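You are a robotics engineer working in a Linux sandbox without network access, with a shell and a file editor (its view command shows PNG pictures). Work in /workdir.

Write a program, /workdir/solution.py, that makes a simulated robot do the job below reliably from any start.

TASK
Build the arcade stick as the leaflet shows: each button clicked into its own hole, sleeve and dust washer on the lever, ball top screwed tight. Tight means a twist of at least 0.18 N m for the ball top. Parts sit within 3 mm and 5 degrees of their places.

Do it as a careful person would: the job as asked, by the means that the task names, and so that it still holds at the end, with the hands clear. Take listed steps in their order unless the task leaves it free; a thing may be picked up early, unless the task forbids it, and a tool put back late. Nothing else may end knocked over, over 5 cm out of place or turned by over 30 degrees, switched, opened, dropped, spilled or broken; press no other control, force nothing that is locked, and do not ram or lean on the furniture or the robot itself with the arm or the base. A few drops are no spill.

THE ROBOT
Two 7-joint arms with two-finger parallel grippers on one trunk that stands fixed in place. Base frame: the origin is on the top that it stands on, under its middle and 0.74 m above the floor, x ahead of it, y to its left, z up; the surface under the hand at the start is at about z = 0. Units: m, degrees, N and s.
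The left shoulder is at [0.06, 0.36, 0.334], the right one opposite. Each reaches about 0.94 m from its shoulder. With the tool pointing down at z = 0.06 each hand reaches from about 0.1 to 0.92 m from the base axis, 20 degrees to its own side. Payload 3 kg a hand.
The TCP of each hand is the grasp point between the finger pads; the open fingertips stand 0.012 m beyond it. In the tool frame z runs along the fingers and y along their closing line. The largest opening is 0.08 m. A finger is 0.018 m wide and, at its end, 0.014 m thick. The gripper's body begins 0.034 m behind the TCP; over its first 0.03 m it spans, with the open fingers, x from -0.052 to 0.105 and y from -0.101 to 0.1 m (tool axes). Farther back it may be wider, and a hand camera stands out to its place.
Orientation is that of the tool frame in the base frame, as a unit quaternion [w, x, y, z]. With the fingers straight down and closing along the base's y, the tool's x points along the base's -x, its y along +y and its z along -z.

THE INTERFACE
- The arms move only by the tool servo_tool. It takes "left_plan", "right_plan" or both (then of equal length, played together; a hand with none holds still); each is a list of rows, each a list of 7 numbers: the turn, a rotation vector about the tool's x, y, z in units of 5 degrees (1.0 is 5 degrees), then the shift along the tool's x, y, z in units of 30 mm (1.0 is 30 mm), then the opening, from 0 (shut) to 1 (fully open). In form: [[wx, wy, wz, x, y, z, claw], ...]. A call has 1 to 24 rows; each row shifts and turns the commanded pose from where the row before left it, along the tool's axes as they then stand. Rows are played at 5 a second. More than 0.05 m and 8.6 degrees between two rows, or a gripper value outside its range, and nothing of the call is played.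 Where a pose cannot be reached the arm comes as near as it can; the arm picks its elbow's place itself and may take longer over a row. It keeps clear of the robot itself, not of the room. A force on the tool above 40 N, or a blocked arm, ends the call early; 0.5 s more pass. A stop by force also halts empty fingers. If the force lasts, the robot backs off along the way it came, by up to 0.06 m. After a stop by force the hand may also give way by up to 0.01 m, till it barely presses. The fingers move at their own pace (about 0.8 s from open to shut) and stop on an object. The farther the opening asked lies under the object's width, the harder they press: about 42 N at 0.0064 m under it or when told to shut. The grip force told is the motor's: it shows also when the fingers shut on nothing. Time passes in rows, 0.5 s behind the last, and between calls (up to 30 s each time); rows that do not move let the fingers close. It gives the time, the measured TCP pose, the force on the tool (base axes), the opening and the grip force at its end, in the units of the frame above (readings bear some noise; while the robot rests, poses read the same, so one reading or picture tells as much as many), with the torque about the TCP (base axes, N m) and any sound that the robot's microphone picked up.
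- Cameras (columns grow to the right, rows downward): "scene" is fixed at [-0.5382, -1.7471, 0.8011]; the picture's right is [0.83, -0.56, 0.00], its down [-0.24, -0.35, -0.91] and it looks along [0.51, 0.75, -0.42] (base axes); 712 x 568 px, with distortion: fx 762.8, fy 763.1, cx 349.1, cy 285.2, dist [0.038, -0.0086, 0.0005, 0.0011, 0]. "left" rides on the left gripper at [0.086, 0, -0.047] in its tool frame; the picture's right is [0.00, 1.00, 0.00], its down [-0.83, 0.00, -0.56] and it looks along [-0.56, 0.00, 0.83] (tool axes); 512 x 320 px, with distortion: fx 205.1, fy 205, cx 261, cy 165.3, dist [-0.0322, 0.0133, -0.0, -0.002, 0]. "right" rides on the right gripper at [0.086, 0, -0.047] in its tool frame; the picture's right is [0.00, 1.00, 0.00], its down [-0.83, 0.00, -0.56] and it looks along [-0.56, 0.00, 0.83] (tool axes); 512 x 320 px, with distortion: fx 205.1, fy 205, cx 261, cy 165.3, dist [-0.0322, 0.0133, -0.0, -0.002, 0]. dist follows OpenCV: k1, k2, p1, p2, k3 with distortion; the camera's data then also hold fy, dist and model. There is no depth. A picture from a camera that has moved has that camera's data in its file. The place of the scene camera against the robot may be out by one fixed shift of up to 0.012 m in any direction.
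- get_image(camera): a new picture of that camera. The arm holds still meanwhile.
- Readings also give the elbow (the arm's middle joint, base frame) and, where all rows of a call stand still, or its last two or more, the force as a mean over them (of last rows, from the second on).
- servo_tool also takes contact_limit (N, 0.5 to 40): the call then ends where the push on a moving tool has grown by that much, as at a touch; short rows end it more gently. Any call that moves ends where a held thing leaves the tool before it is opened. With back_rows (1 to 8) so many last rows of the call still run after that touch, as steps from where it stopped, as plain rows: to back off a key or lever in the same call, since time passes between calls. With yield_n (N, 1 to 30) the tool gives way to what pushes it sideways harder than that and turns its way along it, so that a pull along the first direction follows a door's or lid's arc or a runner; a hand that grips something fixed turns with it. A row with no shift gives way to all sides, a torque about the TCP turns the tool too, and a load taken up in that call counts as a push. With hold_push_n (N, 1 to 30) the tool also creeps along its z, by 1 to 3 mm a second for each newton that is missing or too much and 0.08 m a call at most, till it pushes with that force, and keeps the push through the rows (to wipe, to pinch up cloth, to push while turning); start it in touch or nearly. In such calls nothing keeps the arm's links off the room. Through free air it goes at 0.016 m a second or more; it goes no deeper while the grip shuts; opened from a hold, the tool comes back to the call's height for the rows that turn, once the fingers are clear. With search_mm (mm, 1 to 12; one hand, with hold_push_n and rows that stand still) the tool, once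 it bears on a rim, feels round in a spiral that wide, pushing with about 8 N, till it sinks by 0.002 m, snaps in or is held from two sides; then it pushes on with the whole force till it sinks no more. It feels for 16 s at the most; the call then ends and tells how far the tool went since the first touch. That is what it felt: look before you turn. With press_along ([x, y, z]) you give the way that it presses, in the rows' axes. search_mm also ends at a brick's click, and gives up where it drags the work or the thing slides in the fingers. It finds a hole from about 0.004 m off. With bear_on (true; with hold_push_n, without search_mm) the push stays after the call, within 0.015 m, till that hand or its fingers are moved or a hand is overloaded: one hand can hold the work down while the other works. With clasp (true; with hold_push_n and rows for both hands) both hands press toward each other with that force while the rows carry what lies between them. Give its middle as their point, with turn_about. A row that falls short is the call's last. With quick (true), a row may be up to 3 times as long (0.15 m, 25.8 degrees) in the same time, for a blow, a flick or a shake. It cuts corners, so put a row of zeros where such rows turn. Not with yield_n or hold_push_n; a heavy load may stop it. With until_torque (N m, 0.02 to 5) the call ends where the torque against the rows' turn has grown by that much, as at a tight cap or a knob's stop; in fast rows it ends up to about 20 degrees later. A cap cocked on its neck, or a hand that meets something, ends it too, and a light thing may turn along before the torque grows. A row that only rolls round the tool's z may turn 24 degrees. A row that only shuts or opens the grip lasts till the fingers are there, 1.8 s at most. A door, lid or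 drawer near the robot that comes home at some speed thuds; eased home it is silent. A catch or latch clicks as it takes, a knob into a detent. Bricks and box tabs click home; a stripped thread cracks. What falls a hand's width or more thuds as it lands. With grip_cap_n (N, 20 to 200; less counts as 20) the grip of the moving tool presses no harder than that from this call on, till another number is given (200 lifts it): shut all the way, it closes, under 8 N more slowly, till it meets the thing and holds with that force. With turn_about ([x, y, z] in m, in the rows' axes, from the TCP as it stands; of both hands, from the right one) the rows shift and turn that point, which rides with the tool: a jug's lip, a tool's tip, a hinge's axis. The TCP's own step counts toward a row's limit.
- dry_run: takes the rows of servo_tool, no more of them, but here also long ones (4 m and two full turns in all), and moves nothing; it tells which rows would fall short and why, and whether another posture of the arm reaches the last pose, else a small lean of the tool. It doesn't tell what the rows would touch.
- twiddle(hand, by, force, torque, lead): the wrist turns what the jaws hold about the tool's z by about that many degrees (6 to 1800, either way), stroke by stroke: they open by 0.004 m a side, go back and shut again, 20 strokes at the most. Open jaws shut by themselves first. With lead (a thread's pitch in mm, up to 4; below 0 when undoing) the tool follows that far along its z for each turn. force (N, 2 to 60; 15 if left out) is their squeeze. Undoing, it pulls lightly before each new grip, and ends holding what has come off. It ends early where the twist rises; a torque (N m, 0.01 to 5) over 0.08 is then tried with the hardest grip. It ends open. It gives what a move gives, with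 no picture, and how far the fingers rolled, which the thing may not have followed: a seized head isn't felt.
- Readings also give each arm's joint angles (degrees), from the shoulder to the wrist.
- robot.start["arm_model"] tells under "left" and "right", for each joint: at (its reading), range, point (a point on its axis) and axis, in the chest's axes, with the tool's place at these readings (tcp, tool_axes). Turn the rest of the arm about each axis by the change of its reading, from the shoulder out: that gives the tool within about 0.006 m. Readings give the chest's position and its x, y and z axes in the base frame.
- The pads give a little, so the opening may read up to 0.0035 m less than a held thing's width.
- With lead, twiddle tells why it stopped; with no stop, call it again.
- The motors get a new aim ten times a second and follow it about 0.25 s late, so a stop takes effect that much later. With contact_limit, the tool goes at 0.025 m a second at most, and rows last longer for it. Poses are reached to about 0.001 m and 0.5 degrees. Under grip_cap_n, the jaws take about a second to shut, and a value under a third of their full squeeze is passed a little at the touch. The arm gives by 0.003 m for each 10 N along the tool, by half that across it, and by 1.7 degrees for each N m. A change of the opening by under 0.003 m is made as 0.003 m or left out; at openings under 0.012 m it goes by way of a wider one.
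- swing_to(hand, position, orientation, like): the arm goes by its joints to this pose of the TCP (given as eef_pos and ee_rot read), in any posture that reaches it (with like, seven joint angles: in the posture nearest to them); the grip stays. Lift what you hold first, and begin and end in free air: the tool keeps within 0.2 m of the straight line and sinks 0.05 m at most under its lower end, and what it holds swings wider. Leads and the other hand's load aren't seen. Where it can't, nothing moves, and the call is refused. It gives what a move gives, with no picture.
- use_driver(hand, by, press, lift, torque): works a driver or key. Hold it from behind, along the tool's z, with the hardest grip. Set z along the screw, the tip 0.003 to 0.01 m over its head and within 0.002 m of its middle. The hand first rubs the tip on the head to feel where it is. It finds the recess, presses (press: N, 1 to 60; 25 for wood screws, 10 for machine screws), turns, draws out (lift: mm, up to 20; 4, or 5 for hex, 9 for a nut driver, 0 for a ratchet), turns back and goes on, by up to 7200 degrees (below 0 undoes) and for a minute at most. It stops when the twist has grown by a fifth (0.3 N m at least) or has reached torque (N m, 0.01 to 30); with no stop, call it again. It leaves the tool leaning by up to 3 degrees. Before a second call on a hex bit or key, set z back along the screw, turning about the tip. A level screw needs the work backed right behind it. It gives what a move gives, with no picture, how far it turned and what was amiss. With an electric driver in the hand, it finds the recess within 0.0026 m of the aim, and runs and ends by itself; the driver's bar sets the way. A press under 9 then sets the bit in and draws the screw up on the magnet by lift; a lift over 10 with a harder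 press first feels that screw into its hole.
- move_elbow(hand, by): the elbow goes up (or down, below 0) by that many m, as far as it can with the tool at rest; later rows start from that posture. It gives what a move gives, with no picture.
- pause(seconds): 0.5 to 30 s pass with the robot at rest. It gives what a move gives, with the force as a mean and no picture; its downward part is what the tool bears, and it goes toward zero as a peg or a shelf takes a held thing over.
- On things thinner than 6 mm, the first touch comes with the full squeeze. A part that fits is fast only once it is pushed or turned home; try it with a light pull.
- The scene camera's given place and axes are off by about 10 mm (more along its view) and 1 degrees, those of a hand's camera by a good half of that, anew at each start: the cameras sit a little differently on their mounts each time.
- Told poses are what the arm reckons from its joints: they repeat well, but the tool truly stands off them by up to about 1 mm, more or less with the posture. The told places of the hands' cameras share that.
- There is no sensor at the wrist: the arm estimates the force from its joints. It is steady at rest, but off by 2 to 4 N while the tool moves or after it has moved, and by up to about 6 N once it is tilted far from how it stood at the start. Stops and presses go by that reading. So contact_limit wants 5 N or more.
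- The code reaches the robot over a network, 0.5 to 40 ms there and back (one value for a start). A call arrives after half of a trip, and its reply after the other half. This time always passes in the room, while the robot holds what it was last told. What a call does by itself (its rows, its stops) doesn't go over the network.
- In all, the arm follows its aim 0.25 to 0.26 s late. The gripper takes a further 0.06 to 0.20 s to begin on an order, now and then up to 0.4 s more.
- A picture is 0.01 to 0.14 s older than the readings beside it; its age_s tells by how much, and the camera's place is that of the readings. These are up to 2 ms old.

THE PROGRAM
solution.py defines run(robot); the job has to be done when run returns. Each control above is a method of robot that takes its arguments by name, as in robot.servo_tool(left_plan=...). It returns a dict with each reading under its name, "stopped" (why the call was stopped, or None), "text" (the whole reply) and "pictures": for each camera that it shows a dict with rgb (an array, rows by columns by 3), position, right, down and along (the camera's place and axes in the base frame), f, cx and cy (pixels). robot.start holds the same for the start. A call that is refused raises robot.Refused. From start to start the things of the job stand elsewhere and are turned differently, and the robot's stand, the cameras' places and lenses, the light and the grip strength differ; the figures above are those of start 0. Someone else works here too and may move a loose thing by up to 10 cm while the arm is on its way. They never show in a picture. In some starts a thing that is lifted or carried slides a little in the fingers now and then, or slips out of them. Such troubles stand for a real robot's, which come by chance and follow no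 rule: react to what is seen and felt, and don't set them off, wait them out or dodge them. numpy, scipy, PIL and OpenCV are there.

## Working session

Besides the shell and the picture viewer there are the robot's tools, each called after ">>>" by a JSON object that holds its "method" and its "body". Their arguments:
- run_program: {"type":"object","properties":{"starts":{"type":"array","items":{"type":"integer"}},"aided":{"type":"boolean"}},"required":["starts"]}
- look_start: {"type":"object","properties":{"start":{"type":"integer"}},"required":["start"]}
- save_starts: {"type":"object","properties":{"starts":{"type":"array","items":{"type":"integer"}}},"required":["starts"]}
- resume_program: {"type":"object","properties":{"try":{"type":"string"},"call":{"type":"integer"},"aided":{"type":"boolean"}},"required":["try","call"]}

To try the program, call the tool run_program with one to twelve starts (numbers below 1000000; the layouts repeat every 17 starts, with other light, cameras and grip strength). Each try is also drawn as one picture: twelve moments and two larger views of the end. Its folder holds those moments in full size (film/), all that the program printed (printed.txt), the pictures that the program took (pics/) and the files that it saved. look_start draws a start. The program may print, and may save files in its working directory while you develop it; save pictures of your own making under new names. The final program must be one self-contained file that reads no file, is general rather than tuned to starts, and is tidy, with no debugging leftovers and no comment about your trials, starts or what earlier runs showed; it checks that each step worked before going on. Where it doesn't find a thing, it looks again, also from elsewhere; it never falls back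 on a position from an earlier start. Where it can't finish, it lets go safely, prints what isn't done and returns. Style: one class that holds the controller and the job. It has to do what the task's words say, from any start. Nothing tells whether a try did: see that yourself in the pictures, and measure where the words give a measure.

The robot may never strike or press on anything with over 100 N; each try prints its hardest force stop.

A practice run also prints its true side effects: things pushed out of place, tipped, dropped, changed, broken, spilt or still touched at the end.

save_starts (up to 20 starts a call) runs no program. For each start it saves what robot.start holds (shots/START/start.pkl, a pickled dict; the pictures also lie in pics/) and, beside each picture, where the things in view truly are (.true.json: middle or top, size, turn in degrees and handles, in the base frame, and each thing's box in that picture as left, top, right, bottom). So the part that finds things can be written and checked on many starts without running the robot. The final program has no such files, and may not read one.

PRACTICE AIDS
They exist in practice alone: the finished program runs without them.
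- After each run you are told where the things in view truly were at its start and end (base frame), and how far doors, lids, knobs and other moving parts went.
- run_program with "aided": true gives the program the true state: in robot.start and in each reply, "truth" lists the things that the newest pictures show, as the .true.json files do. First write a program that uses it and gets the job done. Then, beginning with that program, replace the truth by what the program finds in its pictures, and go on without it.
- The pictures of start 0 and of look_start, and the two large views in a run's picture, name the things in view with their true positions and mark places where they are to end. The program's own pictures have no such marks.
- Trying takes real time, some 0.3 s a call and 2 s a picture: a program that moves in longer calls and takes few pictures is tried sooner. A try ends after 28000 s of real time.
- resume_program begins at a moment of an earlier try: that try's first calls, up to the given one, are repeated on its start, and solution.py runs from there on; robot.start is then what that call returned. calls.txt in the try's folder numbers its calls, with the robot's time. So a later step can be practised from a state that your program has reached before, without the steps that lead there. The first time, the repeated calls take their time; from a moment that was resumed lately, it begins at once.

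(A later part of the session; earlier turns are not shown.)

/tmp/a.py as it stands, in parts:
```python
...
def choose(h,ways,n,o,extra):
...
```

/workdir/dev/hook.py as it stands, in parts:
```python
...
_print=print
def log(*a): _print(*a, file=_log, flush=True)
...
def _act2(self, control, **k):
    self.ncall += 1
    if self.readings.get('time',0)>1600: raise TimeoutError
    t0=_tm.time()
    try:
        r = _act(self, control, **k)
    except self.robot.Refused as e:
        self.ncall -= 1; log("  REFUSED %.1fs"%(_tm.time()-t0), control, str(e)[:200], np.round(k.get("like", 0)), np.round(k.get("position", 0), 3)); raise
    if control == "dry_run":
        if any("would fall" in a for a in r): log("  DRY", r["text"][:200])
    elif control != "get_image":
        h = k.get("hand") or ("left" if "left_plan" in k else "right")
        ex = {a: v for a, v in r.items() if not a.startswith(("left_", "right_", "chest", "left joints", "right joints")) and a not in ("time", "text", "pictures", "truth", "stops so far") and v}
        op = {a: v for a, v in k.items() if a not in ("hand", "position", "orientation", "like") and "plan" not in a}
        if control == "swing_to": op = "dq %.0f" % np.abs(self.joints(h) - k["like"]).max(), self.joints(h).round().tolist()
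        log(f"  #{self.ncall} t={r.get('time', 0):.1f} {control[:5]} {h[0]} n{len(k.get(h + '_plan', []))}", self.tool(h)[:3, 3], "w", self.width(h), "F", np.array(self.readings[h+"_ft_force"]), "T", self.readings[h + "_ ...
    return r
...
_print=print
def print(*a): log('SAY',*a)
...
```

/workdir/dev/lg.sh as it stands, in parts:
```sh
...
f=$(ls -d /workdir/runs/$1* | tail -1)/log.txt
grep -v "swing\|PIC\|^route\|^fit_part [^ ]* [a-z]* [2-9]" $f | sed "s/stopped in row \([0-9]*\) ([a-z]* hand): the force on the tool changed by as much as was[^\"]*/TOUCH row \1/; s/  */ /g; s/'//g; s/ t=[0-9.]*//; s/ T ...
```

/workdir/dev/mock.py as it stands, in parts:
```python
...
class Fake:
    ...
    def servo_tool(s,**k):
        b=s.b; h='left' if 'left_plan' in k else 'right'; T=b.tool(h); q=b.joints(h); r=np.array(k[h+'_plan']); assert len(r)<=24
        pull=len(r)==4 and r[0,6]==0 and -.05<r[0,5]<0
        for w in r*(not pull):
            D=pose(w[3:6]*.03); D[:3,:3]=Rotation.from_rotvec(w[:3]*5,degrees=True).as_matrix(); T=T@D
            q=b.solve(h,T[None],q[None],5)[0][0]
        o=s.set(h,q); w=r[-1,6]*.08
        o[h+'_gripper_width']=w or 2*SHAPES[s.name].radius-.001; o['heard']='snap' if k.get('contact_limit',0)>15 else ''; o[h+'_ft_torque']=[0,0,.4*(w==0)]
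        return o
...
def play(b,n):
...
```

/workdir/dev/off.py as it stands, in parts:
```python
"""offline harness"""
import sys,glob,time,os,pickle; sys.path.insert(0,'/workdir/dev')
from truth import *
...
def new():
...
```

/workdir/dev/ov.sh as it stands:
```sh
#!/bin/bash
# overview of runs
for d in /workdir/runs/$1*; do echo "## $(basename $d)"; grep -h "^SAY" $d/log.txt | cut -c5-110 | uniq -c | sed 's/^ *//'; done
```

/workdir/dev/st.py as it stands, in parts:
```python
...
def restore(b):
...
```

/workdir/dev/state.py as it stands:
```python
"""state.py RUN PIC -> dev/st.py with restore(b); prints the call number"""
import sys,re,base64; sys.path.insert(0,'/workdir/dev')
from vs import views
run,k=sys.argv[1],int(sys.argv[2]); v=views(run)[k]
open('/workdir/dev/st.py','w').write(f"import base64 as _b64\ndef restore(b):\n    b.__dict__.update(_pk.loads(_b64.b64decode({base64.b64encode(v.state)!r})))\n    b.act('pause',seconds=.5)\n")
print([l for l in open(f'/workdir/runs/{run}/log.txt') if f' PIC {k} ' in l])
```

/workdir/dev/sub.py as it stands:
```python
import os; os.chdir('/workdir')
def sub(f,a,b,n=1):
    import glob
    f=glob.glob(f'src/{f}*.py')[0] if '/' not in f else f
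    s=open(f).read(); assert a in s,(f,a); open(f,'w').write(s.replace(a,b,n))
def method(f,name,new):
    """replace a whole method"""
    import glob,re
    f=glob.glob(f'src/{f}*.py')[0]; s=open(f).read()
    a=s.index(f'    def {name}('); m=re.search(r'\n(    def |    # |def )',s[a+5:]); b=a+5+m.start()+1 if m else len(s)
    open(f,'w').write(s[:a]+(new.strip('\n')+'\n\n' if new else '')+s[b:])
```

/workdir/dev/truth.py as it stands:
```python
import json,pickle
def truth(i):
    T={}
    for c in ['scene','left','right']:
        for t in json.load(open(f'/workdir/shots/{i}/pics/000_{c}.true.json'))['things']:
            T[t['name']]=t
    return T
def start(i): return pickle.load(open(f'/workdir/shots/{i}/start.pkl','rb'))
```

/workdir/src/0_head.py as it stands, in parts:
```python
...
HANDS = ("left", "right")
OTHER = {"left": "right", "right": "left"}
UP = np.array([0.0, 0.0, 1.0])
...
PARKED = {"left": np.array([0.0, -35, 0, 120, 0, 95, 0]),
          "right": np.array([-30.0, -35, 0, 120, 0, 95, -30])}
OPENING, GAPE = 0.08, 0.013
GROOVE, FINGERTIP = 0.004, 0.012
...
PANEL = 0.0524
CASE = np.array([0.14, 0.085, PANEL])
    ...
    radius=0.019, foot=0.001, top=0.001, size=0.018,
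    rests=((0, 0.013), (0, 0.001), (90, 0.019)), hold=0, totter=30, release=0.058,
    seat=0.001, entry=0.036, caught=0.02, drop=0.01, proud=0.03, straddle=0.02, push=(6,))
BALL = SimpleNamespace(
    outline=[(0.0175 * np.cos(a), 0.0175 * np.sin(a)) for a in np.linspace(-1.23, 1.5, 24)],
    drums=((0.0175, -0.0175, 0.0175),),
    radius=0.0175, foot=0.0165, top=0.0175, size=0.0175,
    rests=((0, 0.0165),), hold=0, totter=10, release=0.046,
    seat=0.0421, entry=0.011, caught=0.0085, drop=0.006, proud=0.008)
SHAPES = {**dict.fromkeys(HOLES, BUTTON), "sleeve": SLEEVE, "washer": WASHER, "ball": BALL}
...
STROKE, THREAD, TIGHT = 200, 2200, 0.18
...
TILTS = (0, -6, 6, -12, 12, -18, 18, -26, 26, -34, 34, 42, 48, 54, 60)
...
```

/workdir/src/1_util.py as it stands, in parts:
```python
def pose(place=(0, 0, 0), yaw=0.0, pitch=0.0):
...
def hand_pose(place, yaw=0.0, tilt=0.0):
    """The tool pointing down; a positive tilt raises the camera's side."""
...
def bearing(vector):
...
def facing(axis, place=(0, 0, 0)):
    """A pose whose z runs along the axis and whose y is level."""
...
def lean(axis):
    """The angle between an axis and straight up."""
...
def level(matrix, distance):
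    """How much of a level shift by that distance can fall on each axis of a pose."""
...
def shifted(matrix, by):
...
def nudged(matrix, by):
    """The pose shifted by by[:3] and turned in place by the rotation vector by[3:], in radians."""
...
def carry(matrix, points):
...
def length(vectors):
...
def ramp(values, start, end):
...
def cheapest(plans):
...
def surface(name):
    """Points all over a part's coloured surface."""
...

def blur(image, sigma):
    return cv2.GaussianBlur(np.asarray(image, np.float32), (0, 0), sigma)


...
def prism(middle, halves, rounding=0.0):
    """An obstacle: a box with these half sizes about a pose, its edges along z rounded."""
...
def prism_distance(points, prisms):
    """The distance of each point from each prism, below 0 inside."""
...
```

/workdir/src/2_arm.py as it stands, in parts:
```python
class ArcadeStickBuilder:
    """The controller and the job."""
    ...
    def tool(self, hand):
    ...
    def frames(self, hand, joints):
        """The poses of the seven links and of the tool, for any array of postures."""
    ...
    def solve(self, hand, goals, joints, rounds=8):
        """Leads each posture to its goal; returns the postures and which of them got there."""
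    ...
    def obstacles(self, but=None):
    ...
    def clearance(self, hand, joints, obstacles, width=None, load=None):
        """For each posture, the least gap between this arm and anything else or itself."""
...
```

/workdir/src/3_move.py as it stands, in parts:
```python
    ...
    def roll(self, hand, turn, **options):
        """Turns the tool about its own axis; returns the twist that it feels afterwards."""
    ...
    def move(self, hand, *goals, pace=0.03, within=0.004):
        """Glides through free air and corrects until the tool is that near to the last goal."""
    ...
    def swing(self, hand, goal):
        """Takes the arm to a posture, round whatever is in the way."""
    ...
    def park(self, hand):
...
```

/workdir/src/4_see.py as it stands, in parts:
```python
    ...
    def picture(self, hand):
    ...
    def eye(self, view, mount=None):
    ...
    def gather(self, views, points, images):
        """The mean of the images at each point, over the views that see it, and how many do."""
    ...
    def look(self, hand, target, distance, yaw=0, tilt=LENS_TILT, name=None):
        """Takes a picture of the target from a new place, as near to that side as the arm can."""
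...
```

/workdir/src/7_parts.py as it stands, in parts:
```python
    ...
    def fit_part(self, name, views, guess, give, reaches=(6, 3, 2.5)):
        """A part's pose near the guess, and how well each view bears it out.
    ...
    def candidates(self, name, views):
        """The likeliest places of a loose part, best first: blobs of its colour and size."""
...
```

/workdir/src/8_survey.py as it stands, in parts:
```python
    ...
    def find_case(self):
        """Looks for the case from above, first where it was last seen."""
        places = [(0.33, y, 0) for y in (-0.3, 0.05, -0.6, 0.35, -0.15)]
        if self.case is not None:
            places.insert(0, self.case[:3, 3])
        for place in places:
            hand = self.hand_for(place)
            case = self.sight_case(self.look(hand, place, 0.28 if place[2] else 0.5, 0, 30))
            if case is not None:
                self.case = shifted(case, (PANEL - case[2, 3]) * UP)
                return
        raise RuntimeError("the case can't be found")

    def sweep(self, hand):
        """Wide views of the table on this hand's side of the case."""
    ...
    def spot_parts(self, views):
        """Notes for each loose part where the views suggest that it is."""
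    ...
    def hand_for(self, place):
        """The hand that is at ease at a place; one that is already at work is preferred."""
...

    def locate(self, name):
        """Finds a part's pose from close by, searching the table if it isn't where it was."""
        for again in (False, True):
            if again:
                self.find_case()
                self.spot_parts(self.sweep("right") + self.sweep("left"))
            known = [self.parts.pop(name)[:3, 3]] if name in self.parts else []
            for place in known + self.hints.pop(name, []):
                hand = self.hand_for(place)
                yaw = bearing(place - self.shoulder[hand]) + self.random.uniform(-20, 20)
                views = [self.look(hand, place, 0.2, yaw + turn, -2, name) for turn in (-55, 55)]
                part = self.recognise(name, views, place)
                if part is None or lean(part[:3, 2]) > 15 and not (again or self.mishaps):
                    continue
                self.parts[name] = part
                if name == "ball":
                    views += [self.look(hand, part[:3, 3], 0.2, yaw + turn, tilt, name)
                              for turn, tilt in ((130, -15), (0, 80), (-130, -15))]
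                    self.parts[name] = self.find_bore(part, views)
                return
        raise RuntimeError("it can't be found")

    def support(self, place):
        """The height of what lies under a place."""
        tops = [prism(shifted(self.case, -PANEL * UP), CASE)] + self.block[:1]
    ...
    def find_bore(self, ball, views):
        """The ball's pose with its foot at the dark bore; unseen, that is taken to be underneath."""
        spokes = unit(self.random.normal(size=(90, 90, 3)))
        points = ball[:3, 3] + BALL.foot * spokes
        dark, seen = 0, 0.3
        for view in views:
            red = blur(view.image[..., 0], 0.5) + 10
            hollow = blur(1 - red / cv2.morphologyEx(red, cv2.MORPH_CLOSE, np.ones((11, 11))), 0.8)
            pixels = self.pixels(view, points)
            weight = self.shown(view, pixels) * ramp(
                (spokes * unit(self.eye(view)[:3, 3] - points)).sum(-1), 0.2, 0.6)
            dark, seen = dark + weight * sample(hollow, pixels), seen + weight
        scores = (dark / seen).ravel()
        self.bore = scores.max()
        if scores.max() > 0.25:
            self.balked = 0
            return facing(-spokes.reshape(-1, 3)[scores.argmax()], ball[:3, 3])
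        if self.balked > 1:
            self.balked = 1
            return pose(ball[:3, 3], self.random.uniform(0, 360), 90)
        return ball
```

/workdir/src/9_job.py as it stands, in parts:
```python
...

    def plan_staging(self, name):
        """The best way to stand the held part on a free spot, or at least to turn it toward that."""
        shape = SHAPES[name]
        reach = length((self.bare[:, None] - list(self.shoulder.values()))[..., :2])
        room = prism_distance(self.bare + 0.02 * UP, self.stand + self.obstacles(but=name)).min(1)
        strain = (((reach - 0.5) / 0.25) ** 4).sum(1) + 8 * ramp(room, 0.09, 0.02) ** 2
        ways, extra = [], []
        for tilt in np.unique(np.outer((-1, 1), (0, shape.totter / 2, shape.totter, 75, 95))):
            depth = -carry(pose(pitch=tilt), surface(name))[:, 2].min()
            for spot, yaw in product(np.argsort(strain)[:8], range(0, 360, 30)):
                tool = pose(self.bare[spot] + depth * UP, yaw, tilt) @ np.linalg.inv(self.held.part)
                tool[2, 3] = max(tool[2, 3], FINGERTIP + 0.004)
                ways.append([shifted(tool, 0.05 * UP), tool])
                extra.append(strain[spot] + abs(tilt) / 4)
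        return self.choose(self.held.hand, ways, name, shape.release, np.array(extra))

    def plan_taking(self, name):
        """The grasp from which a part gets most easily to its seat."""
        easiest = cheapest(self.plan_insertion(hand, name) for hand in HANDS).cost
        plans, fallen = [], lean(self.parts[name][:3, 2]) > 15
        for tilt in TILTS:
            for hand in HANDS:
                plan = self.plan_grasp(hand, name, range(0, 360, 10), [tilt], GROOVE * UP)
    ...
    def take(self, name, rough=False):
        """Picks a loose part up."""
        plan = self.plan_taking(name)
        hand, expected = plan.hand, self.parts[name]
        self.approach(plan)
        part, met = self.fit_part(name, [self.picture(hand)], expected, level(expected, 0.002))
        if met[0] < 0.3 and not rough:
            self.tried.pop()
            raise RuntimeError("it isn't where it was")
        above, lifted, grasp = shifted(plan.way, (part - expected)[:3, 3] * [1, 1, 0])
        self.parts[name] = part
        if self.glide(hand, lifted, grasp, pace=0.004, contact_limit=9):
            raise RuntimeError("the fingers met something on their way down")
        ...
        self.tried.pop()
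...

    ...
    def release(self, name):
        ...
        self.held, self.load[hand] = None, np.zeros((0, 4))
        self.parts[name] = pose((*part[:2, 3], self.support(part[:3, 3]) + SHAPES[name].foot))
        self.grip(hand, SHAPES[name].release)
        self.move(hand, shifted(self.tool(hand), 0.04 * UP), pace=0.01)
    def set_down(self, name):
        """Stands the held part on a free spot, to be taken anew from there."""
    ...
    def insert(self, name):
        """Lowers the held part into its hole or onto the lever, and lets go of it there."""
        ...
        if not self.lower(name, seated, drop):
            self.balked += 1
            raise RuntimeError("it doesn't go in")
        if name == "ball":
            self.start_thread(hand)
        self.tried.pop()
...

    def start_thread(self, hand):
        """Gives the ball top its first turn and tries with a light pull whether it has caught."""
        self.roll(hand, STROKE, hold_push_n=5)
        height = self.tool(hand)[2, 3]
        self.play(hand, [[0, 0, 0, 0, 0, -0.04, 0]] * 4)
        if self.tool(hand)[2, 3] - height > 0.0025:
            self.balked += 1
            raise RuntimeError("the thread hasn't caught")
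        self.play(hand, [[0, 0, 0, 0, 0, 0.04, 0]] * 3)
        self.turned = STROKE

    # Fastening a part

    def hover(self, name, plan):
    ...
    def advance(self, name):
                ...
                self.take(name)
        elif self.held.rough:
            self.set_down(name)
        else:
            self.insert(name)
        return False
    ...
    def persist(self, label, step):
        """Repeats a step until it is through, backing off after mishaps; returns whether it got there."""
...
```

```bash
cd /workdir && dev/ov.sh 025; ls runs | tail -20
```

```text
## 025_start204
2 washer: it doesn't go in
2 washer: it has slipped from the fingers
1 washer: it isn't seen in its place
1 washer: no arm can get there
1 ball: it has left the lever
1 ball: it can't be found
7 ball: no arm can get there
1 ball: it can't be found
1 Not fitted: ball.
## 025_start208
2 washer: it doesn't go in
3 ball: it doesn't go in
1 ball: it has left the lever
1 ball: the thread hasn't caught
1 ball: it doesn't go in
1 ball: the thread hasn't caught
1 ball: it doesn't go in
## 025_start213
1 pink: it doesn't go in
10 sleeve: no arm can get there
1 Not fitted: sleeve, washer, ball.
## 025_start214
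1 orange: the right arm was held up: stopped in row 1 (right hand): the force on the tool passed its limit a
1 The ball top is tightened with about 0.27 N m.
1 The arcade stick is built.
## 025_start215
1 orange: the right arm would fall short
1 washer: it doesn't go in
1 The ball top is tightened with about 0.22 N m.
1 The arcade stick is built.
## 025_start220
4 orange: no arm can get there
1 orange: the right arm would fall short
1 orange: no arm can get there
2 orange: the right arm would fall short
2 orange: no arm can get there
1 Not fitted: orange, white, sleeve, washer, ball.
023_start103
023_start111
023_start112
023_start113
023_start118
024_start204
024_start208
024_start213
024_start214
024_start215
024_start220
025_start204
025_start208
025_start213
025_start214
025_start215
025_start220
026_start215
027_start220
028_start220
```

```bash
cd /workdir && for r in 025_start204 025_start208 025_start214 025_start215 023_start103 023_start111 023_start112 023_start113 023_start118; do echo "## $r"; awk '/===== ball/{f=1} f' runs/$r/log.txt | grep -B3 -A2 "hold_push_n': 5" | sed "s/stopped in row \([0-9]*\) ([a-z]* hand): the force on the tool changed by as much as was[^\"]*/TOUCH row \1/; s/  */ /g; s/'//g; s/ t=[0-9.]*//" | cut -c1-200 | head -24; done
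```

```text
## 025_start204
check_hold [0.1s] ball True held [-0.2 0. 4.2] fit [ 0.6 -0.4 2.4] 0.92 slant 0 true [ 2.2 -0. 2.2] 0 w 0.033 grip 39.8
 #510 servo l n4 [ 0.3671 -0.3721 0.1147] w 0.033 F [ 0. -1.6 0.6] T [0.38, -0.03, 0.13] 
 #511 servo l n7 [ 0.3678 -0.3719 0.1063] w 0.033 F [-1. -0.9 4.1] T [0.26, -0.17, 0.14] {contact_limit: 7} 
 #512 servo l n10 [ 0.3679 -0.3722 0.1063] w 0.033 F [-1.2 -0.8 5.4] T [0.34, -0.19, -0.07] {hold_push_n: 5} 
 #513 servo l n4 [ 0.368 -0.371 0.1081] w 0.033 F [ 0.7 -2.5 -0.2] T [0.54, 0.04, -0.15] 
 #514 servo l n3 [ 0.3679 -0.3714 0.1063] w 0.033 F [ 0.7 -1.3 2.1] T [0.41, 0.04, -0.07] 
## 025_start208
 #600 servo l n4 [ 0.3339 -0.0304 0.1146] w 0.0333 F [-0.7 1. 0.7] T [-0.14, -0.17, 0.26] 
 #601 servo l n7 [ 0.3343 -0.0309 0.108 ] w 0.0333 F [-0.3 2.5 5.6] T [-0.12, -0.12, 0.22] {contact_limit: 7} 
 #602 servo l n3 [ 0.334 -0.0302 0.1078] w 0.0333 F [-0.9 -1.9 9.3] T [0.01, 0.07, 0.27] {hold_push_n: 8, search_mm: 4, press_along: [-0.004010789960010869, -1.2694245666261237e-15, 0.9999919567496014
 #603 servo l n10 [ 0.3344 -0.0294 0.1081] w 0.0333 F [ 0.5 -0.8 5.2] T [-0.18, -0.21, 0.09] {hold_push_n: 5} 
 #604 servo l n4 [ 0.3335 -0.0287 0.1103] w 0.0333 F [-0.9 -0.4 0.7] T [-0.06, -0.15, 0.04] 
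 #605 servo l n3 [ 0.3341 -0.0288 0.1079] w 0.0333 F [-0.6 0. 4.5] T [-0.02, -0.16, 0.22] 
--
 #660 servo r n4 [ 0.3335 -0.0297 0.1136] w 0.0333 F [-2.9 -0.7 0.8] T [0.09, -0.41, 0.18] 
 #661 servo r n6 [ 0.3335 -0.0294 0.1077] w 0.0333 F [-2.4 0.3 3.6] T [0.03, -0.31, 0.01] {contact_limit: 7} {stopped: "TOUCH row 6", stopped in row 6 (right hand): "the force on the tool changed by a
 #662 servo r n3 [ 0.3323 -0.0297 0.1073] w 0.0333 F [-2. 0.7 7.8] T [0.02, -0.18, -0.02] {hold_push_n: 8, search_mm: 4, press_along: [0.001632190424745005, 1.3032715211712866e-15, 0.9999986679763213]
 #663 servo r n10 [ 0.3313 -0.03 0.1076] w 0.0333 F [-2.5 -1.9 4.5] T [0.17, -0.27, 0.07] {hold_push_n: 5} 
 #664 servo r n4 [ 0.3309 -0.0304 0.1105] w 0.0333 F [-1.9 -0.5 -0.4] T [0.18, -0.27, -0.17] 
SAY ball: the thread hasnt caught
--
 #869 servo l n4 [ 0.3344 -0.0316 0.1149] w 0.0333 F [ 0.3 1.3 -0.6] T [-0.37, -0.13, 0.24] 
 #870 servo l n7 [ 0.3342 -0.0324 0.1086] w 0.0333 F [0.7 2.1 1.2] T [-0.37, -0.06, 0.12] {contact_limit: 7} {stopped: "TOUCH row 7", stopped in row 7 (left hand): "the force on the tool changed by as
 #871 servo l n3 [ 0.3356 -0.0327 0.1082] w 0.0333 F [3.7 2.2 8.6] T [-0.31, -0.1, 0.2] {hold_push_n: 8, search_mm: 4, press_along: [0.004466186832337714, 1.261684982056559e-16, 0.9999900265378542]} {
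 #872 servo l n10 [ 0.3345 -0.0334 0.1083] w 0.0333 F [ 2.6 -3.1 5.8] T [-0.02, -0.06, 0.14] {hold_push_n: 5} 
 #873 servo l n4 [ 0.3344 -0.0322 0.1108] w 0.0333 F [ 2.4 -0.4 -0.6] T [0.0, 0.12, 0.17] 
SAY ball: the thread hasnt caught
## 025_start214
 #349 servo l n4 [ 0.3755 -0.3245 0.1135] w 0.0332 F [1.4 0.5 1.6] T [-0.14, 0.12, 0.14] 
 #350 servo l n1 [ 0.3741 -0.3248 0.1134] w 0.0332 F [ 2.2 -1.9 1.6] T [0.18, 0.19, 0.11] 
 #351 servo l n7 [ 0.3743 -0.325 0.1039] w 0.0332 F [ 2.1 -1. 1.1] T [0.02, 0.28, 0.27] {contact_limit: 7} {stopped: "TOUCH row 7", stopped in row 7 (left hand): "the force on the tool changed by as m
 #352 servo l n10 [ 0.3736 -0.3243 0.1031] w 0.0332 F [-2.3 7.9 3.8] T [0.08, 0.15, 0.17] {hold_push_n: 5} 
 #353 servo l n4 [ 0.3736 -0.3243 0.1031] w 0.0332 F [-1.8 4.1 -3.9] T [-0.07, 0.12, 0.18] 
 #354 servo l n3 [ 0.3736 -0.3243 0.1031] w 0.0332 F [-3.1 7. 1.5] T [-0.02, 0.16, 0.19] 
## 025_start215
check_hold [0.1s] ball True held [-0.3 0. 4.4] fit [-2.5 0.1 4.8] 0.87 slant 0 true [-0.6 0. 3.8] 0 w 0.0338 grip 27.0
 #408 servo l n4 [ 0.3618 -0.3395 0.1141] w 0.0338 F [0. 0.2 1.4] T [-0.22, -0.09, 0.1] 
 #409 servo l n6 [ 0.3615 -0.3391 0.1049] w 0.0338 F [-1.2 3.8 2.1] T [-0.34, 0.05, 0.14] {contact_limit: 7} 
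 #410 servo l n10 [ 0.3626 -0.3399 0.1041] w 0.0338 F [-3.2 4.6 5.8] T [-0.35, -0.34, 0.25] {hold_push_n: 5} 
 #411 servo l n4 [ 0.3626 -0.3399 0.1041] w 0.0338 F [ 0.7 -1.3 -3.5] T [-0.49, -0.35, 0.27] 
 #412 servo l n3 [ 0.3626 -0.3399 0.1041] w 0.0338 F [-1.4 2.5 4.2] T [-0.38, -0.34, 0.25] 
## 023_start103
 #498 servo l n3 [ 0.3401 -0.1564 0.1137] w 0.0333 F [ 1.2 -0.8 -0.3] T [-0.11, 0.1, -0.04] 
 #499 servo l n1 [ 0.3397 -0.1571 0.1146] w 0.0333 F [ 1.2 -0.8 -0.6] T [-0.04, 0.14, -0.16] 
 #500 servo l n7 [ 0.3394 -0.1573 0.1046] w 0.0333 F [-0.4 1.4 -0.3] T [-0.15, -0.05, -0.13] {contact_limit: 8} 
 #501 servo l n10 [ 0.3395 -0.1573 0.1041] w 0.0333 F [0.5 1.7 3.4] T [-0.42, 0.49, -0.1] {hold_push_n: 5} 
 #502 servo l n4 [ 0.3395 -0.1573 0.1041] w 0.0333 F [ 2.5 -2.4 -7.5] T [-0.45, 0.36, -0.14] 
 #503 servo l n3 [ 0.3395 -0.1573 0.1041] w 0.0333 F [-0.9 0.7 0.5] T [-0.01, 0.12, -0.1] 
## 023_start111
## 023_start112
## 023_start113
## 023_start118
```

```bash
cd /workdir && cat > dev/t_tmp.py <<'EOF'
from off import *
b=new()
for h in HANDS: print(h,b.limits[h])
rng=np.random.default_rng(0)
for h,s in (('left',1),('right',-1)):
  for x,z in ((.4,.5),(.45,.5),(.35,.6)):
    best=[]
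    for r in range(0,360,30):
        T=pose((x,s*.065,z),-90*s,90)@pose(yaw=r)
        seeds=PARKED[h]+rng.normal(0,30,(12,7))
        q,ok=b.solve(h,np.repeat(T[None],12,0),seeds,rounds=60)
        for qq in q[ok]: best.append((length((qq-PARKED[h])[:6]),r,qq))
    best.sort(key=lambda t:t[0]); print(h,x,z,best[0], b.frames(h,PARKED[h])[7,:3,3])
EOF
python3 dev/t_tmp.py
```

```text
left [[-164.  -99. -164.    6. -164.  -33. -209.]
 [ 164.   99.  164.  174.  164.  179.  119.]]
right [[-164.  -99. -164.    6. -164.  -33. -209.]
 [ 164.   99.  164.  174.  164.  179.  119.]]
left 0.4 0.5 (np.float64(106.9397638595451), 180, array([ 15.29, -32.92,   2.62, 150.14,  99.44,  75.15,  61.74])) [0.41 0.36 0.55]
left 0.45 0.5 (np.float64(103.76501841318654), 180, array([ 13.67, -23.53,   1.72, 142.38,  98.09,  77.01,  60.31])) [0.41 0.36 0.55]
left 0.35 0.6 (np.float64(105.54611241589824), 330, array([ 21.08, -46.13,   1.41, 147.37,  95.51,  68.59, -72.1 ])) [0.41 0.36 0.55]
right 0.4 0.5 (np.float64(113.15926096367436), 210, array([ -0.85, -34.46,  15.5 , 150.49, 103.18,  83.19,  93.12])) [ 0.36 -0.53  0.55]
right 0.45 0.5 (np.float64(109.73059070601667), 300, array([   2.76,  -24.06,   10.98,  142.52,  100.11,   80.93, -179.15])) [ 0.36 -0.53  0.55]
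right 0.35 0.6 (np.float64(113.8600762619534), 210, array([ 15.85, -46.37,   4.62, 147.47,  97.09,  71.98, 108.24])) [ 0.36 -0.53  0.55]
```

```bash
cd /workdir && cat > dev/t_tmp.py <<'EOF'
from off import *
b=new()
F=np.array([15.,-24,0,142,97,77,-45])
for h in HANDS: b.readings[h+'_joint angles']=F; print(b.frames(h,F)[7])
for r in (-120,0,120): print(b.clearance('left',(F+[0,0,0,0,0,0,r])[None],b.obstacles()))
EOF
python3 dev/t_tmp.py; cat dev/t_rec.py; cat dev/bench.py; cat dev/e20.py
```

```text
[[-0.96  0.28 -0.    0.45]
 [ 0.   -0.   -1.    0.07]
 [-0.28 -0.96 -0.    0.51]
 [ 0.    0.    0.    1.  ]]
[[-0.96 -0.28 -0.    0.45]
 [-0.   -0.    1.   -0.07]
 [-0.28  0.96 -0.    0.51]
 [ 0.    0.    0.    1.  ]]
[0.06]
[0.06]
[0.06]
from data import *
import sys
runs=sys.argv[1:] or ['019_start3','019_start4','022_start3','022_start4','022_start16']
for s in samples(runs):
    if s.kind!='locate': continue
    V=s.get(); b=s.b; b.bias=0.3; tp=truepose(s.name,s.t); calls=[]
    old=ArcadeStickBuilder.fit_part
    def fp(*a,**k):
        r=old(b,*a,**k); calls.append(r); return r
    b.fit_part=fp; t0=time.time()
    P=b.recognise(s.name,V,tp[:3,3]+[.003,-.002,0]); dt=time.time()-t0
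    m=[r[1].round(2) for r in calls if r[0] is P]
    c=None if P is None else carry(P,-.009*UP*(s.name in HOLES))
    print(s.run,s.ks[0],s.name,s.t['centre'],s.t.get('tilt'),'->',None if P is None else ((c-s.t['centre'])*1e3).round(1),None if P is None else '%.0f'%lean(P[:3,2]),m[-1:],len(calls),'%.1fs'%dt)
"""cached samples for perception benchmarks"""
from data import *
import collections,copy,gc
RUNS=['019_start3','019_start4','022_start3','022_start4','022_start16']
def cases(runs=RUNS,cap=4,kinds=('locate','take','held','seat')):
    cnt=collections.Counter(); out=[]
    for s in samples(runs):
        if s.kind not in kinds: continue
        key=(s.run,s.kind,s.name,tuple(np.round(s.t['centre'],2)) if s.kind!='held' else 0)
        if cnt[key]>=cap: continue
        V=s.get(); gc.collect(); b=copy.copy(s.b); F=truepose(s.name,s.t)
        if s.kind=='locate' and not all(length(b.pixels(v,F[:3,3])-(261,165))<90 for v in V): continue
        for v in V:
            L=v.like(s.name).astype(np.float32); v.image=v.image.astype(np.float32)
            for k in('hue','saturation','value','lines'): delattr(v,k)
            v.like=lambda n,L=L:L; v.robot=v.robot.astype(np.uint8)
        cnt[key]+=1; out.append(SimpleNamespace(b=b,V=V,F=F,n=s.name,kind=s.kind,t=s.t,id=f'{s.run}:{s.ks[0]}'.replace('_start','.'),g='white' if s.name=='white' else 'button' if s.name in HOLES else s.name))
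    return out
def run(robot):
    b=ArcadeStickBuilder(robot); restore(b); hand=b.held.hand; name='washer'
    T=b.tool(hand); seated=shifted(T,(b.seat(name)-T@b.held.part)[:3,3])
    for dx,dy in ((1.5,0),(0,1.5),(-1.5,0),(0,-2.5),(2.5,0),(0,2),(-2,-3),(0,-4),(1,-1),(-1,1)):
        s=shifted(seated,(dx/1e3,dy/1e3,0))
        b.move(hand,shifted(b.tool(hand),(0,0,s[2,3]+.028-b.tool(hand)[2,3])),shifted(s,.028*UP),pace=.006,within=.0008)
        r=b.feel(hand,shifted(s,.01*UP),6)
        if r>.0025:
            b.play(hand,np.zeros((3,7)),hold_push_n=6,search_mm=4)
        b.act('get_image',camera=hand)
        _print(dx,dy,'touch %.1f'%(r*1e3),((b.tool(hand)-seated)[:3,3]*1e3).round(1),b.width(hand),b.readings[hand+'_ft_force'],b.readings['time'],tru(b,name)[:45])
```

```bash
cd /workdir && cat dev/data.py && cp -r src /tmp/src_ctx6_start && cat > /tmp/ed.py <<'EOF'
import sys; sys.path.insert(0,'/workdir/dev')
from sub import *
sub('0','''OPENING, GAPE''','''# The posture in which the two hands face each other.
FACING = np.array([15.0, -24, 0, 142, 97, 77, -45])
OPENING, GAPE''')
sub('0','(0.0175 * np.cos(a), 0.0175 * np.sin(a))','(0.0172 * np.cos(a), 0.0172 * np.sin(a))')
sub('0','rests=((0, 0.013), (0, 0.001), (90, 0.019))','rests=((0, 0.001), (0, 0.013), (90, 0.019))')
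method('8','support','''
    def support(self, place, margin=0.0):
        """The height of what lies under a place, or within a margin of it."""
        tops = [prism(shifted(self.case, -PANEL * UP), CASE)] + self.block[:1]
        return max([0] + [top[14] for top in tops if prism_distance(place * [1, 1, 0], [top]) < margin])
''')
EOF
python3 /tmp/ed.py; grep -n "def support" -A5 src/8_survey.py
```

```text
"""collects (kind,name,views,state,truth) samples from runs"""
from off import *
import re
def samples(runs):
    for run in runs:
        b,V,dev=loadrun(run); L=open(glob.glob(f'/workdir/runs/{run}')[0]+'/log.txt').read()
        marks=[(int(p),n) for n,p in re.findall(r'===== (\w+) call \d+ pic (\d+)',L)]
        k=0
        while k<len(V):
            n=([n for p,n in marks if p<=k] or [None])[-1]; tag=V[k].tag.split('/')[-1]; ks=[k]
            kind=None
            if tag=='locate' and k+1<len(V) and V[k+1].tag==V[k].tag and V[k+1].hand==V[k].hand: ks=[k,k+1]; kind='locate'
            elif tag in('take','insert'): kind='held' if pickle.loads(V[k].state)['held'] is not None else 'take'
            elif tag in('hover','press','screw','advance'): kind='seat'
            k+=len(ks)
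            t=n and partsof(things([V[j] for j in ks])).get(n)
            if kind and t: yield SimpleNamespace(run=run,kind=kind,name=n,ks=ks,b=b,get=lambda ks=ks,dev=dev:[dev(j) for j in ks],t=t,raw=[V[j] for j in ks])
def marked(b,n,v,F,size=300):
    b.align([v],[(lambda s,_:np.linalg.inv(b.eye(v))@F,lambda v,p:b.part_marks(n,v,p))],np.array([FIXED]),(3,))
    L,m=b.last[0][0],b.last[1][0]; u=b.pixels(v,carry(F,L[:,:3])); w=b.pixels(v,carry(F,surface(n)))
    c=(w.max(0)+w.min(0))/2; half=abs(w-c).max()*1.3+2; k=size/2/half
    im=cv2.warpAffine(np.clip(v.image*1.3,0,255).astype(np.uint8),np.array([[k,0,size/2-k*c[0]],[0,k,size/2-k*c[1]]]),(size,size),flags=cv2.INTER_CUBIC)
    for p,l,e in zip(u,L,m):
        a=tuple(((p-c)*k+size/2).round().astype(int)); cv2.circle(im,a,1,(0,255,0) if l[6] else (0,0,255),-1)
        if l[6]: cv2.line(im,a,tuple(((p-e*l[3:5]-c)*k+size/2).round().astype(int)),(255,255,0))
    return im
def sheet(T,cols=5):
    T=T+[0*T[0]]*(-len(T)%cols); cv2.imwrite('/workdir/view/a.png',np.vstack([np.hstack(T[k:k+cols]) for k in range(0,len(T),cols)])[...,::-1])
90:    def support(self, place, margin=0.0):
91-        """The height of what lies under a place, or within a margin of it."""
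92-        tops = [prism(shifted(self.case, -PANEL * UP), CASE)] + self.block[:1]
93-        return max([0] + [top[14] for top in tops if prism_distance(place * [1, 1, 0], [top]) < margin])
94-
95-    def recognise(self, name, views, expected):
```

```bash
cd /workdir && cat > /tmp/ed.py <<'EOF'
import sys; sys.path.insert(0,'/workdir/dev')
from sub import *
method('8','locate','''
    def locate(self, name):
        """Finds a part's pose from close by, searching the table if it isn't where it was."""
        for again in (False, True):
            if again:
                self.find_case()
                self.spot_parts(self.sweep("right") + self.sweep("left"))
            before = self.parts.pop(name, None)
            places = ([] if before is None else [before[:3, 3]]) + self.hints.pop(name, [])
            for place in sorted(places, key=self.disappointments):
                hand = self.hand_for(place)
                yaw = bearing(place - self.shoulder[hand]) + self.random.uniform(-20, 20)
                views = [self.look(hand, place, 0.2, yaw + turn, -2, name) for turn in (-55, 55)]
                part = self.recognise(name, views, place)
                if part is None or lean(part[:3, 2]) > 15 and not (again or self.mishaps):
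                    continue
                self.parts[name] = part
                if name == "ball":
                    views += [self.look(hand, part[:3, 3], 0.2, yaw + turn, tilt, name)
                              for turn, tilt in ((130, -15), (0, 80), (-130, -15))]
                    self.parts[name] = self.find_bore(rolled(before, part), views)
                return
        raise RuntimeError("it can't be found")
''')
sub('8',"for place in sorted(places, key=self.disappointments):","for place in places:")
method('8','recognise','''
    def recognise(self, name, views, expected):
        """A part's pose in close views, or None. It is tried in each way that it can lie."""
        best, score = None, 0.5
        for lying, place in product((False, True), [expected] + self.candidates(name, views)):
            floors = {self.support(place, margin) for margin in (-0.008, 0.012)}
            rests = [(tilt, floor + height) for (tilt, height), floor in product(SHAPES[name].rests, floors)]
            rests += [(0, PANEL + SHAPES[name].seat)] * bool(max(floors) > 0.9 * PANEL)
            for (tilt, height), yaw in product(rests, range(0, 360, 45 if lying else 360)):
                if lying == (0 < tilt < 180):
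                    part, merit = self.try_rest(name, views, pose((*place[:2], height), yaw, tilt), lying)
                    if merit > score:
                        best, score = part, merit
            if score > 0.75:
                break
        return best

    def try_rest(self, name, views, guess, lying):
        """Fits a part that rests as guessed; returns its pose and how well that matches the views."""
        part, met = self.fit_part(name, views, guess, [*level(guess, 0.01) + 0.002, 0.5 * lying, 0.05 * lying],
                                  (9, 5, 3, 2.5))
        rise = part[2, 3] - guess[2, 3]
        if not lying and abs(rise) < 0.005:
            part, met = self.fit_part(name, views, shifted(part, -rise * UP), level(part, 0.01), (3, 2.5))
        merit = met.mean() - 0.08 * (guess[2, 2] < 0.9) - ramp(abs(rise), 0.002, 0.04)
        if name == "sleeve" and lying:
            # A plug looks the same, but a lead of its colour runs on from one end.
            merit -= self.gather(views, carry(part, [[-0.026 * UP, 0.026 * UP]]),
                                 [view.like(name) for view in views])[0].max() ** 2 / 2
        return part, merit
''')
sub('8','''        """The ball's pose with its foot at the dark bore; unseen, that is taken to be underneath."""''','''        """The ball's pose with its foot at the dark bore; where that isn't seen, it stays as guessed."""''')
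sub('8','''        if scores.max() > 0.25:
            self.balked = 0
            return facing(-spokes.reshape(-1, 3)[scores.argmax()], ball[:3, 3])
        if self.balked > 1:
            self.balked = 1
            return pose(ball[:3, 3], self.random.uniform(0, 360), 90)
        return ball
''','''        return facing(-spokes.reshape(-1, 3)[scores.argmax()], ball[:3, 3]) if scores.max() > 0.25 else ball

    def inspect_ball(self):
        """Shows the underside of the held ball to the other hand's camera."""
        hand, viewer, views = self.held.hand, OTHER[self.held.hand], []
        self.swing(hand, FACING)
        for turn in (-120, 0, 120):
            self.swing(viewer, FACING + turn * np.eye(7)[6])
            views.append(self.picture(viewer))
            views[-1].robot[:] = 0
        ball = self.fit_part("ball", views, self.tool(hand) @ self.held.part, [0.005] * 3, (9, 5, 3))[0]
        self.held.part[:3, :3] = self.tool(hand)[:3, :3].T @ self.find_bore(ball, views)[:3, :3]
        self.park(viewer)
''')
sub('1','''def blur(image''','''def rolled(before, after):
    """The ball's pose, if it was left askew and has since rolled only as far as it takes to settle."""
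    if before is None or lean(before[:3, 2]) < BALL.totter:
        return after
    shift = (after - before)[:3, 3]
    ball = nudged(before, [*shift, *np.cross(UP, shift) / BALL.radius])
    return ball if length(shift) < 0.015 and lean(ball[:3, 2]) > 22 else after


def blur(image''')
method('9','plan_staging','''
    def plan_staging(self, name):
        """The best way to stand the held part on a free spot, or at least to turn it toward that."""
        shape, held = SHAPES[name], self.held.part
        reach = length((self.bare[:, None] - list(self.shoulder.values()))[..., :2])
        room = prism_distance(self.bare + 0.02 * UP, self.stand + self.obstacles(but=name)).min(1)
        strain = (((reach - 0.5) / 0.25) ** 4).sum(1) + 8 * ramp(room, 0.09, 0.02) ** 2
        spots, plans = [], []
        for spot in np.argsort(strain):
            if len(spots) < 12 and (length(self.bare[spots] - self.bare[spot]) > 0.05).all():
                spots.append(spot)
        for tilt in TILTS + (-bearing(-held[[2, 0], 2]),):
            part = hand_pose((0, 0, 0), 0, tilt) @ held
            slant = lean(part[:3, 2])
            topple = min(abs(slant - rest) for rest, _ in shape.rests)
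            height = max(-carry(part, surface(name))[:, 2].min(), FINGERTIP + 0.004)
            ways = [[hand_pose(self.bare[spot] + (height + rise) * UP, yaw, tilt) for rise in (0.05, 0)]
                    for spot, yaw in product(spots, range(0, 360, 30))]
            plans.append(self.choose(self.held.hand, ways, name, shape.release, np.repeat(strain[spots], 12)
                                     + (slant + topple) / 8 + 8 * (topple > shape.totter)))
        return cheapest(plans)
''')
sub('9','''        self.parts[name] = pose((*part[:2, 3], self.support(part[:3, 3]) + SHAPES[name].foot))
''','''        self.parts[name] = shifted(part, (self.support(part[:3, 3]) + SHAPES[name].foot - part[2, 3]) * UP)
''')
sub('9','''        self.tried.pop()
        self.move(hand, lifted, above, pace=0.008)
''','''        self.tried.pop()
        if not self.support(part[:3, 3], 0.03):
            self.bare = np.r_[self.bare, [part[:3, 3] * [1, 1, 0]]]
        self.move(hand, lifted, above, pace=0.008)
''')
method('9','start_thread','''
    def start_thread(self, hand):
        """Gives the ball top its first turn and tries with a light pull whether it has caught."""
        self.roll(hand, STROKE, hold_push_n=5)
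        height, push = self.tool(hand)[2, 3], self.readings[f"{hand}_ft_force"][2]
        for count in (4, 1, 1, 1):
            self.play(hand, [[0, 0, 0, 0, 0, -0.04, 0]] * count)
            if self.tool(hand)[2, 3] - height > 0.0025:
                raise RuntimeError("the thread hasn't caught")
            if push - self.readings[f"{hand}_ft_force"][2] > 9.5:
                break
        self.turned = STROKE
''')
sub('9','''        elif self.held.rough:
            self.set_down(name)''','''        elif self.held.rough:
            if name == "ball":
                self.inspect_ball()
            self.set_down(name)''')
sub('9','''            self.balked += 1
            raise RuntimeError("it doesn't go in")''','''            raise RuntimeError("it doesn't go in")''')
sub('dev/mock.py',"o[h+'_ft_torque']=[0,0,.4*(w==0)]","o[h+'_ft_torque']=[0,0,.4*(w==0)]; o[h+'_ft_force']=[0,0,-12*pull]")
EOF
python3 /tmp/ed.py; grep -n "check_hold.*ball\|PIC.*insert" runs/025_start208/log.txt | tail -16 | cut -c1-200
```

```text
643:  #423 PIC 76 left inst2/persist/advance/insert
645:check_hold [0.1s] ball True held [0.1 0.  4.4] fit [-1.8  0.1  4.7] 0.87 slant 0 true [ 0.  -0.7  3.6] 62 w 0.0336 grip 42.3
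695:  #463 PIC 83 right inst2/persist/advance/insert
697:check_hold [0.1s] ball True held [-0.4 -0.   3.1] fit [-0.4 -0.6  3.2] 0.81 slant 0 true [1.4 0.1 1.9] 62 w 0.0336 grip 42.1
817:  #559 PIC 102 right inst2/persist/advance/insert
819:check_hold [0.1s] ball True held [-0.3 -0.   3.9] fit [-0.7 -0.8  3.6] 0.77 slant 0 true [-0.2  0.4  3.1] 62 w 0.033 grip 42.0
867:  #599 PIC 110 left inst2/persist/advance/insert
869:check_hold [0.1s] ball True held [0.3 0.  4.1] fit [-2.3 -0.1  5.1] 0.78 slant 0 true [1.  0.3 3.3] 61 w 0.0333 grip 42.0
949:  #659 PIC 127 right inst2/persist/advance/insert
951:check_hold [0.1s] ball True held [-0.1 -0.   3.9] fit [-0.5 -0.4  3.4] 0.98 slant 0 true [ 2.8 -0.   2.8] 62 w 0.0333 grip 42.4
1126:  #795 PIC 152 left inst2/persist/advance/insert
1128:check_hold [0.1s] ball True held [-0.1 -0.   3.8] fit [-1.4  0.6  3.6] 0.84 slant 0 true [0.2 0.6 3.3] 61 w 0.033 grip 41.4
1220:  #868 PIC 166 left inst2/persist/advance/insert
1222:check_hold [0.1s] ball True held [-0.6  0.   4.5] fit [-1.5 -0.5  5.4] 0.74 slant 0 true [1.6 0.8 4. ] 62 w 0.0333 grip 41.5
1279:  #913 PIC 173 right inst2/persist/advance/insert
1281:check_hold [0.1s] ball True held [-0.  -0.   4.1] fit [-0.5  0.1  4.8] 0.94 slant 0 true [1.5 0.6 3.7] 61 w 0.0333 grip 41.4
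```

```bash
cd /workdir && cat > dev/e22.py <<'EOF'
def run(robot):
    t0=_tm.time(); b=ArcadeStickBuilder(robot); restore(b)
    try:
        for name in [n for n in SHAPES if n not in b.done]:
            if not b.persist(name, partial(b.advance, name)): break
            b.done.append(name)
    except Exception: log(_tb.format_exc()); _print('EXC')
    _print('real %.0f'%(_tm.time()-t0),'done',len(b.done))
EOF
sed -i 's/>1600: raise/>2000: raise/' dev/hook.py
python3 dev/smoke.py && python3 dev/mock.py '[16,9]' && python3 dev/state.py 025_start208 76 && python3 - <<'EOF'
import sys; sys.path.insert(0,'/workdir/dev')
from vs import views; import pickle
print(pickle.loads(views('025_start208')[76].state)['white'])
EOF
dev/build.sh dev/hook.py dev/st.py dev/e22.py
```

```text
survey {'ball': 0.3, 'washer': 1.0, 'sleeve': 0.9, 'white': 0.5, 'orange': 0.7, 'blue': 1.2, 'yellow': 0.3, 'teal': 1.0, 'pink': 1.0}
washer True ball True ok
16 | orange | taRf 14.3 t-9 r0 | seR 0.9 t-9 r0 | taL 0.9 t-0 r0 | inL 2.4 t-0 r0 | hoL 0.4 t-0 r0
9 | orange | taL 7.4 t-26 r-0 | seL 0.6 t-26 r-0 | taL 0.5 t-0 r0 | inL 1.8 t0 r-0 | hoL 0.2 t-0 r0
11.28077244758606
['  #423 PIC 76 left inst2/persist/advance/insert\n']
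{'right': array([240.51474, 241.84178, 242.45059], dtype=float32), 'left': array([135.55109, 140.69861, 140.75604], dtype=float32)}
1608 solution.py
```

>>> {"method": "resume_program", "body": {"try": "025_start208", "call": 423, "aided": true}}

```text
start 208: the program ran to its end; ended at 1255 s after 331 calls; force stops 1, the hardest at 40 N; side effects: none; picture: runs/029_start208/film.png
truly, at the start (base frame, m): arcade stick case middle [0.33, -0.109, 0.044], turned -87.0 degrees; shaft sleeve middle [0.446, -0.096, 0.015], turned -80.0 degrees; dust washer middle [0.268, 0.125, 0.023], turned 113.0 degrees; orange arcade button middle [0.241, -0.341, 0.017], turned -93.0 degrees; pink arcade button middle [0.106, -0.175, 0.017], turned 127.0 degrees; white arcade button middle [0.469, -0.315, 0.017], turned 1.0 degrees; teal arcade button middle [0.199, -0.24, 0.017], turned 31.0 degrees; blue arcade button middle [0.192, -0.179, 0.017], turned -67.0 degrees; yellow arcade button middle [0.441, -0.383, 0.017], turned -80.0 degrees; ball top middle [0.156, 0.165, 0.017], turned -66.0 degrees; arcade stick leaflet middle [0.574, -0.062, 0.133], turned -90.0 degrees; gamepad leaflet middle [0.469, -0.66, 0.133], turned -90.0 degrees; blue plug middle [0.414, 0.209, 0.006], turned 90.0 degrees; peg block middle [0.268, 0.125, 0.014], turned -67.0 degrees; blue plug middle [0.414, 0.264, 0.006], turned 90.0 degrees
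truly, at the end (base frame, m): arcade stick case middle [0.33, -0.109, 0.044], turned -87.0 degrees; shaft sleeve middle [0.334, -0.031, 0.063], turned -91.0 degrees; dust washer middle [0.334, -0.031, 0.053], turned 15.0 degrees; orange arcade button middle [0.324, -0.156, 0.045], turned -77.0 degrees; pink arcade button middle [0.366, -0.2, 0.045], turned 157.0 degrees; white arcade button middle [0.308, -0.117, 0.045], turned 55.0 degrees; teal arcade button middle [0.367, -0.159, 0.045], turned -7.0 degrees; blue arcade button middle [0.324, -0.197, 0.045], turned -81.0 degrees; yellow arcade button middle [0.35, -0.12, 0.045], turned -51.0 degrees; ball top middle [0.333, -0.031, 0.095], turned -154.0 degrees; peg block middle [0.268, 0.125, 0.014], turned -67.0 degrees; arcade stick leaflet middle [0.574, -0.062, 0.133], turned -90.0 degrees; blue plug middle [0.414, 0.209, 0.006], turned 90.0 degrees; blue lead middle [0.294, 0.236, 0.003]; blue plug middle [0.414, 0.264, 0.006], turned 90.0 degrees; green plug middle [0.414, 0.321, 0.006], turned 90.0 degrees
real 841 done 9
```

```bash
cd /workdir && grep -n "^SAY\|^find_bore\|^plan_taking\|^recognise\|PIC.*inspect\|limit at" runs/029_start208/log.txt | sed 's/array//g; s/  */ /g' | cut -c1-190
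```

```text
16:SAY ball: the thread hasn't caught
21: #18 PIC 1 right persist/advance/inspect_ball
23: #20 PIC 2 right persist/advance/inspect_ball
25: #22 PIC 3 right persist/advance/inspect_ball
27:find_bore [0.0s] 0.5340886702054634 [-0.1013 0.4476 0.8885] 27.319186818102796 TRUE [0.449, 0.064, 0.507] tilt 30 yaw -171.0 z [0.483, 0.531]
42:recognise [0.4s] ball (([ 0.1559, -0.0023, 0.0165]), ([0., 0., 1.])) TRUE [0.155, -0.002, 0.018] tilt 62 yaw 58.0 z [-0.011, 0.046]
53:find_bore [0.0s] 0.1477639757530535 [0. 0. 1.] 1.425821938987099e-10 TRUE [0.155, -0.002, 0.018] tilt 62 yaw 58.0 z [-0.011, 0.046]
54:plan_taking [0.3s] left roll 0 1.0 yaw -40 tilt -0 [ 71. 8. 4. 160. -2. 12. 37.]
83:SAY ball: the thread hasn't caught
88: #71 PIC 11 right persist/advance/inspect_ball
90: #73 PIC 12 right persist/advance/inspect_ball
92: #75 PIC 13 right persist/advance/inspect_ball
94:find_bore [0.0s] 0.5036547525371189 [-0.4611 0.4903 -0.7396] 137.69944925729953 TRUE [0.448, 0.066, 0.505] tilt 136 yaw -85.0 z [0.477, 0.534]
107:recognise [0.3s] ball (([ 0.1397, -0.0104, 0.0165]), ([-0., -0., 1.])) TRUE [0.139, -0.01, 0.018] tilt 38 yaw 98.0 z [-0.007, 0.042]
120:find_bore [0.0s] 0.16017114451001116 [0.0031 0.65 0.7599] 40.541381254206144 TRUE [0.139, -0.01, 0.018] tilt 38 yaw 98.0 z [-0.007, 0.042]
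121:plan_taking [3.6s] right rough roll 0 21.7 yaw 40 tilt 12 [ 66. 8. 9. 156. 13. 27. 24.]
136: #110 PIC 20 left persist/advance/inspect_ball
138: #112 PIC 21 left persist/advance/inspect_ball
140: #114 PIC 22 left persist/advance/inspect_ball
142:find_bore [0.0s] 0.6799901259027503 [ 0.0608 -0.8726 0.4847] 61.00624598246862 TRUE [0.449, -0.067, 0.506] tilt 58 yaw 58.0 z [0.478, 0.534]
155:recognise [0.4s] ball (([ 0.1397, -0.0108, 0.0165]), ([0., 0., 1.])) TRUE [0.14, -0.012, 0.018] tilt 38 yaw -98.0 z [-0.008, 0.043]
165:find_bore [0.0s] 0.17769765793569553 [ 0.1013 -0.5488 0.8298] 33.919345352904806 TRUE [0.14, -0.012, 0.018] tilt 38 yaw -98.0 z [-0.008, 0.043]
166:plan_taking [4.1s] left rough roll 0 16.6 yaw -40 tilt 18 [ 65. 13. 9. 148. 14. 35. 22.]
181: #147 PIC 29 right persist/advance/inspect_ball
183: #149 PIC 30 right persist/advance/inspect_ball
185: #151 PIC 31 right persist/advance/inspect_ball
187:find_bore [0.0s] 0.6000771663447818 [0.07 0.8855 0.4594] 62.65123194932812 TRUE [0.449, 0.066, 0.506] tilt 63 yaw -51.0 z [0.478, 0.535]
196:SAY ball: the left arm would fall short
203: #163 PIC 33 right persist/advance/inspect_ball
205: #165 PIC 34 right persist/advance/inspect_ball
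207: #167 PIC 35 right persist/advance/inspect_ball
209:find_bore [0.0s] 0.6177451131188396 [0.0668 0.8877 0.4556] 62.89836910911875 TRUE [0.448, 0.065, 0.507] tilt 63 yaw -51.0 z [0.479, 0.535]
222:recognise [0.4s] ball (([ 0.1372, -0.0099, 0.0165]), ([-0., 0., 1.])) TRUE [0.136, -0.009, 0.018] tilt 38 yaw 158.0 z [-0.007, 0.043]
237:find_bore [0.0s] 0.13321898953094768 [-0.5133 0.2713 0.8142] 35.492762188162764 TRUE [0.136, -0.009, 0.018] tilt 38 yaw 158.0 z [-0.007, 0.043]
238:plan_taking [3.6s] right rough roll -0 13.3 yaw -208 tilt 12 [ 77. 7. 1. 158. -34. 21. -42.]
252: #202 PIC 42 left persist/advance/inspect_ball
254: #204 PIC 43 left persist/advance/inspect_ball
256: #206 PIC 44 left persist/advance/inspect_ball
258:find_bore [0.0s] 0.6970318700328018 [ 0.4092 -0.9069 0.1007] 84.21799635627899 TRUE [0.451, -0.067, 0.506] tilt 83 yaw 28.0 z [0.481, 0.53]
273:recognise [0.3s] ball (([ 0.3795, -0.3389, 0.0165]), ([0., 0., 1.])) TRUE [0.379, -0.34, 0.017] tilt 0 yaw 154.0 z [0.0, 0.034]
284:find_bore [0.0s] 0.2326162352970517 [0. 0. 1.] 8.871225792348531e-11 TRUE [0.379, -0.34, 0.017] tilt 0 yaw 154.0 z [0.0, 0.034]
285:plan_taking [0.4s] right roll -0 1.0 yaw 78 tilt -0 [ 3. 3. 1. 169. -0. 8. -74.]
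392:SAY The ball top is tightened with about 0.41 N m.
```

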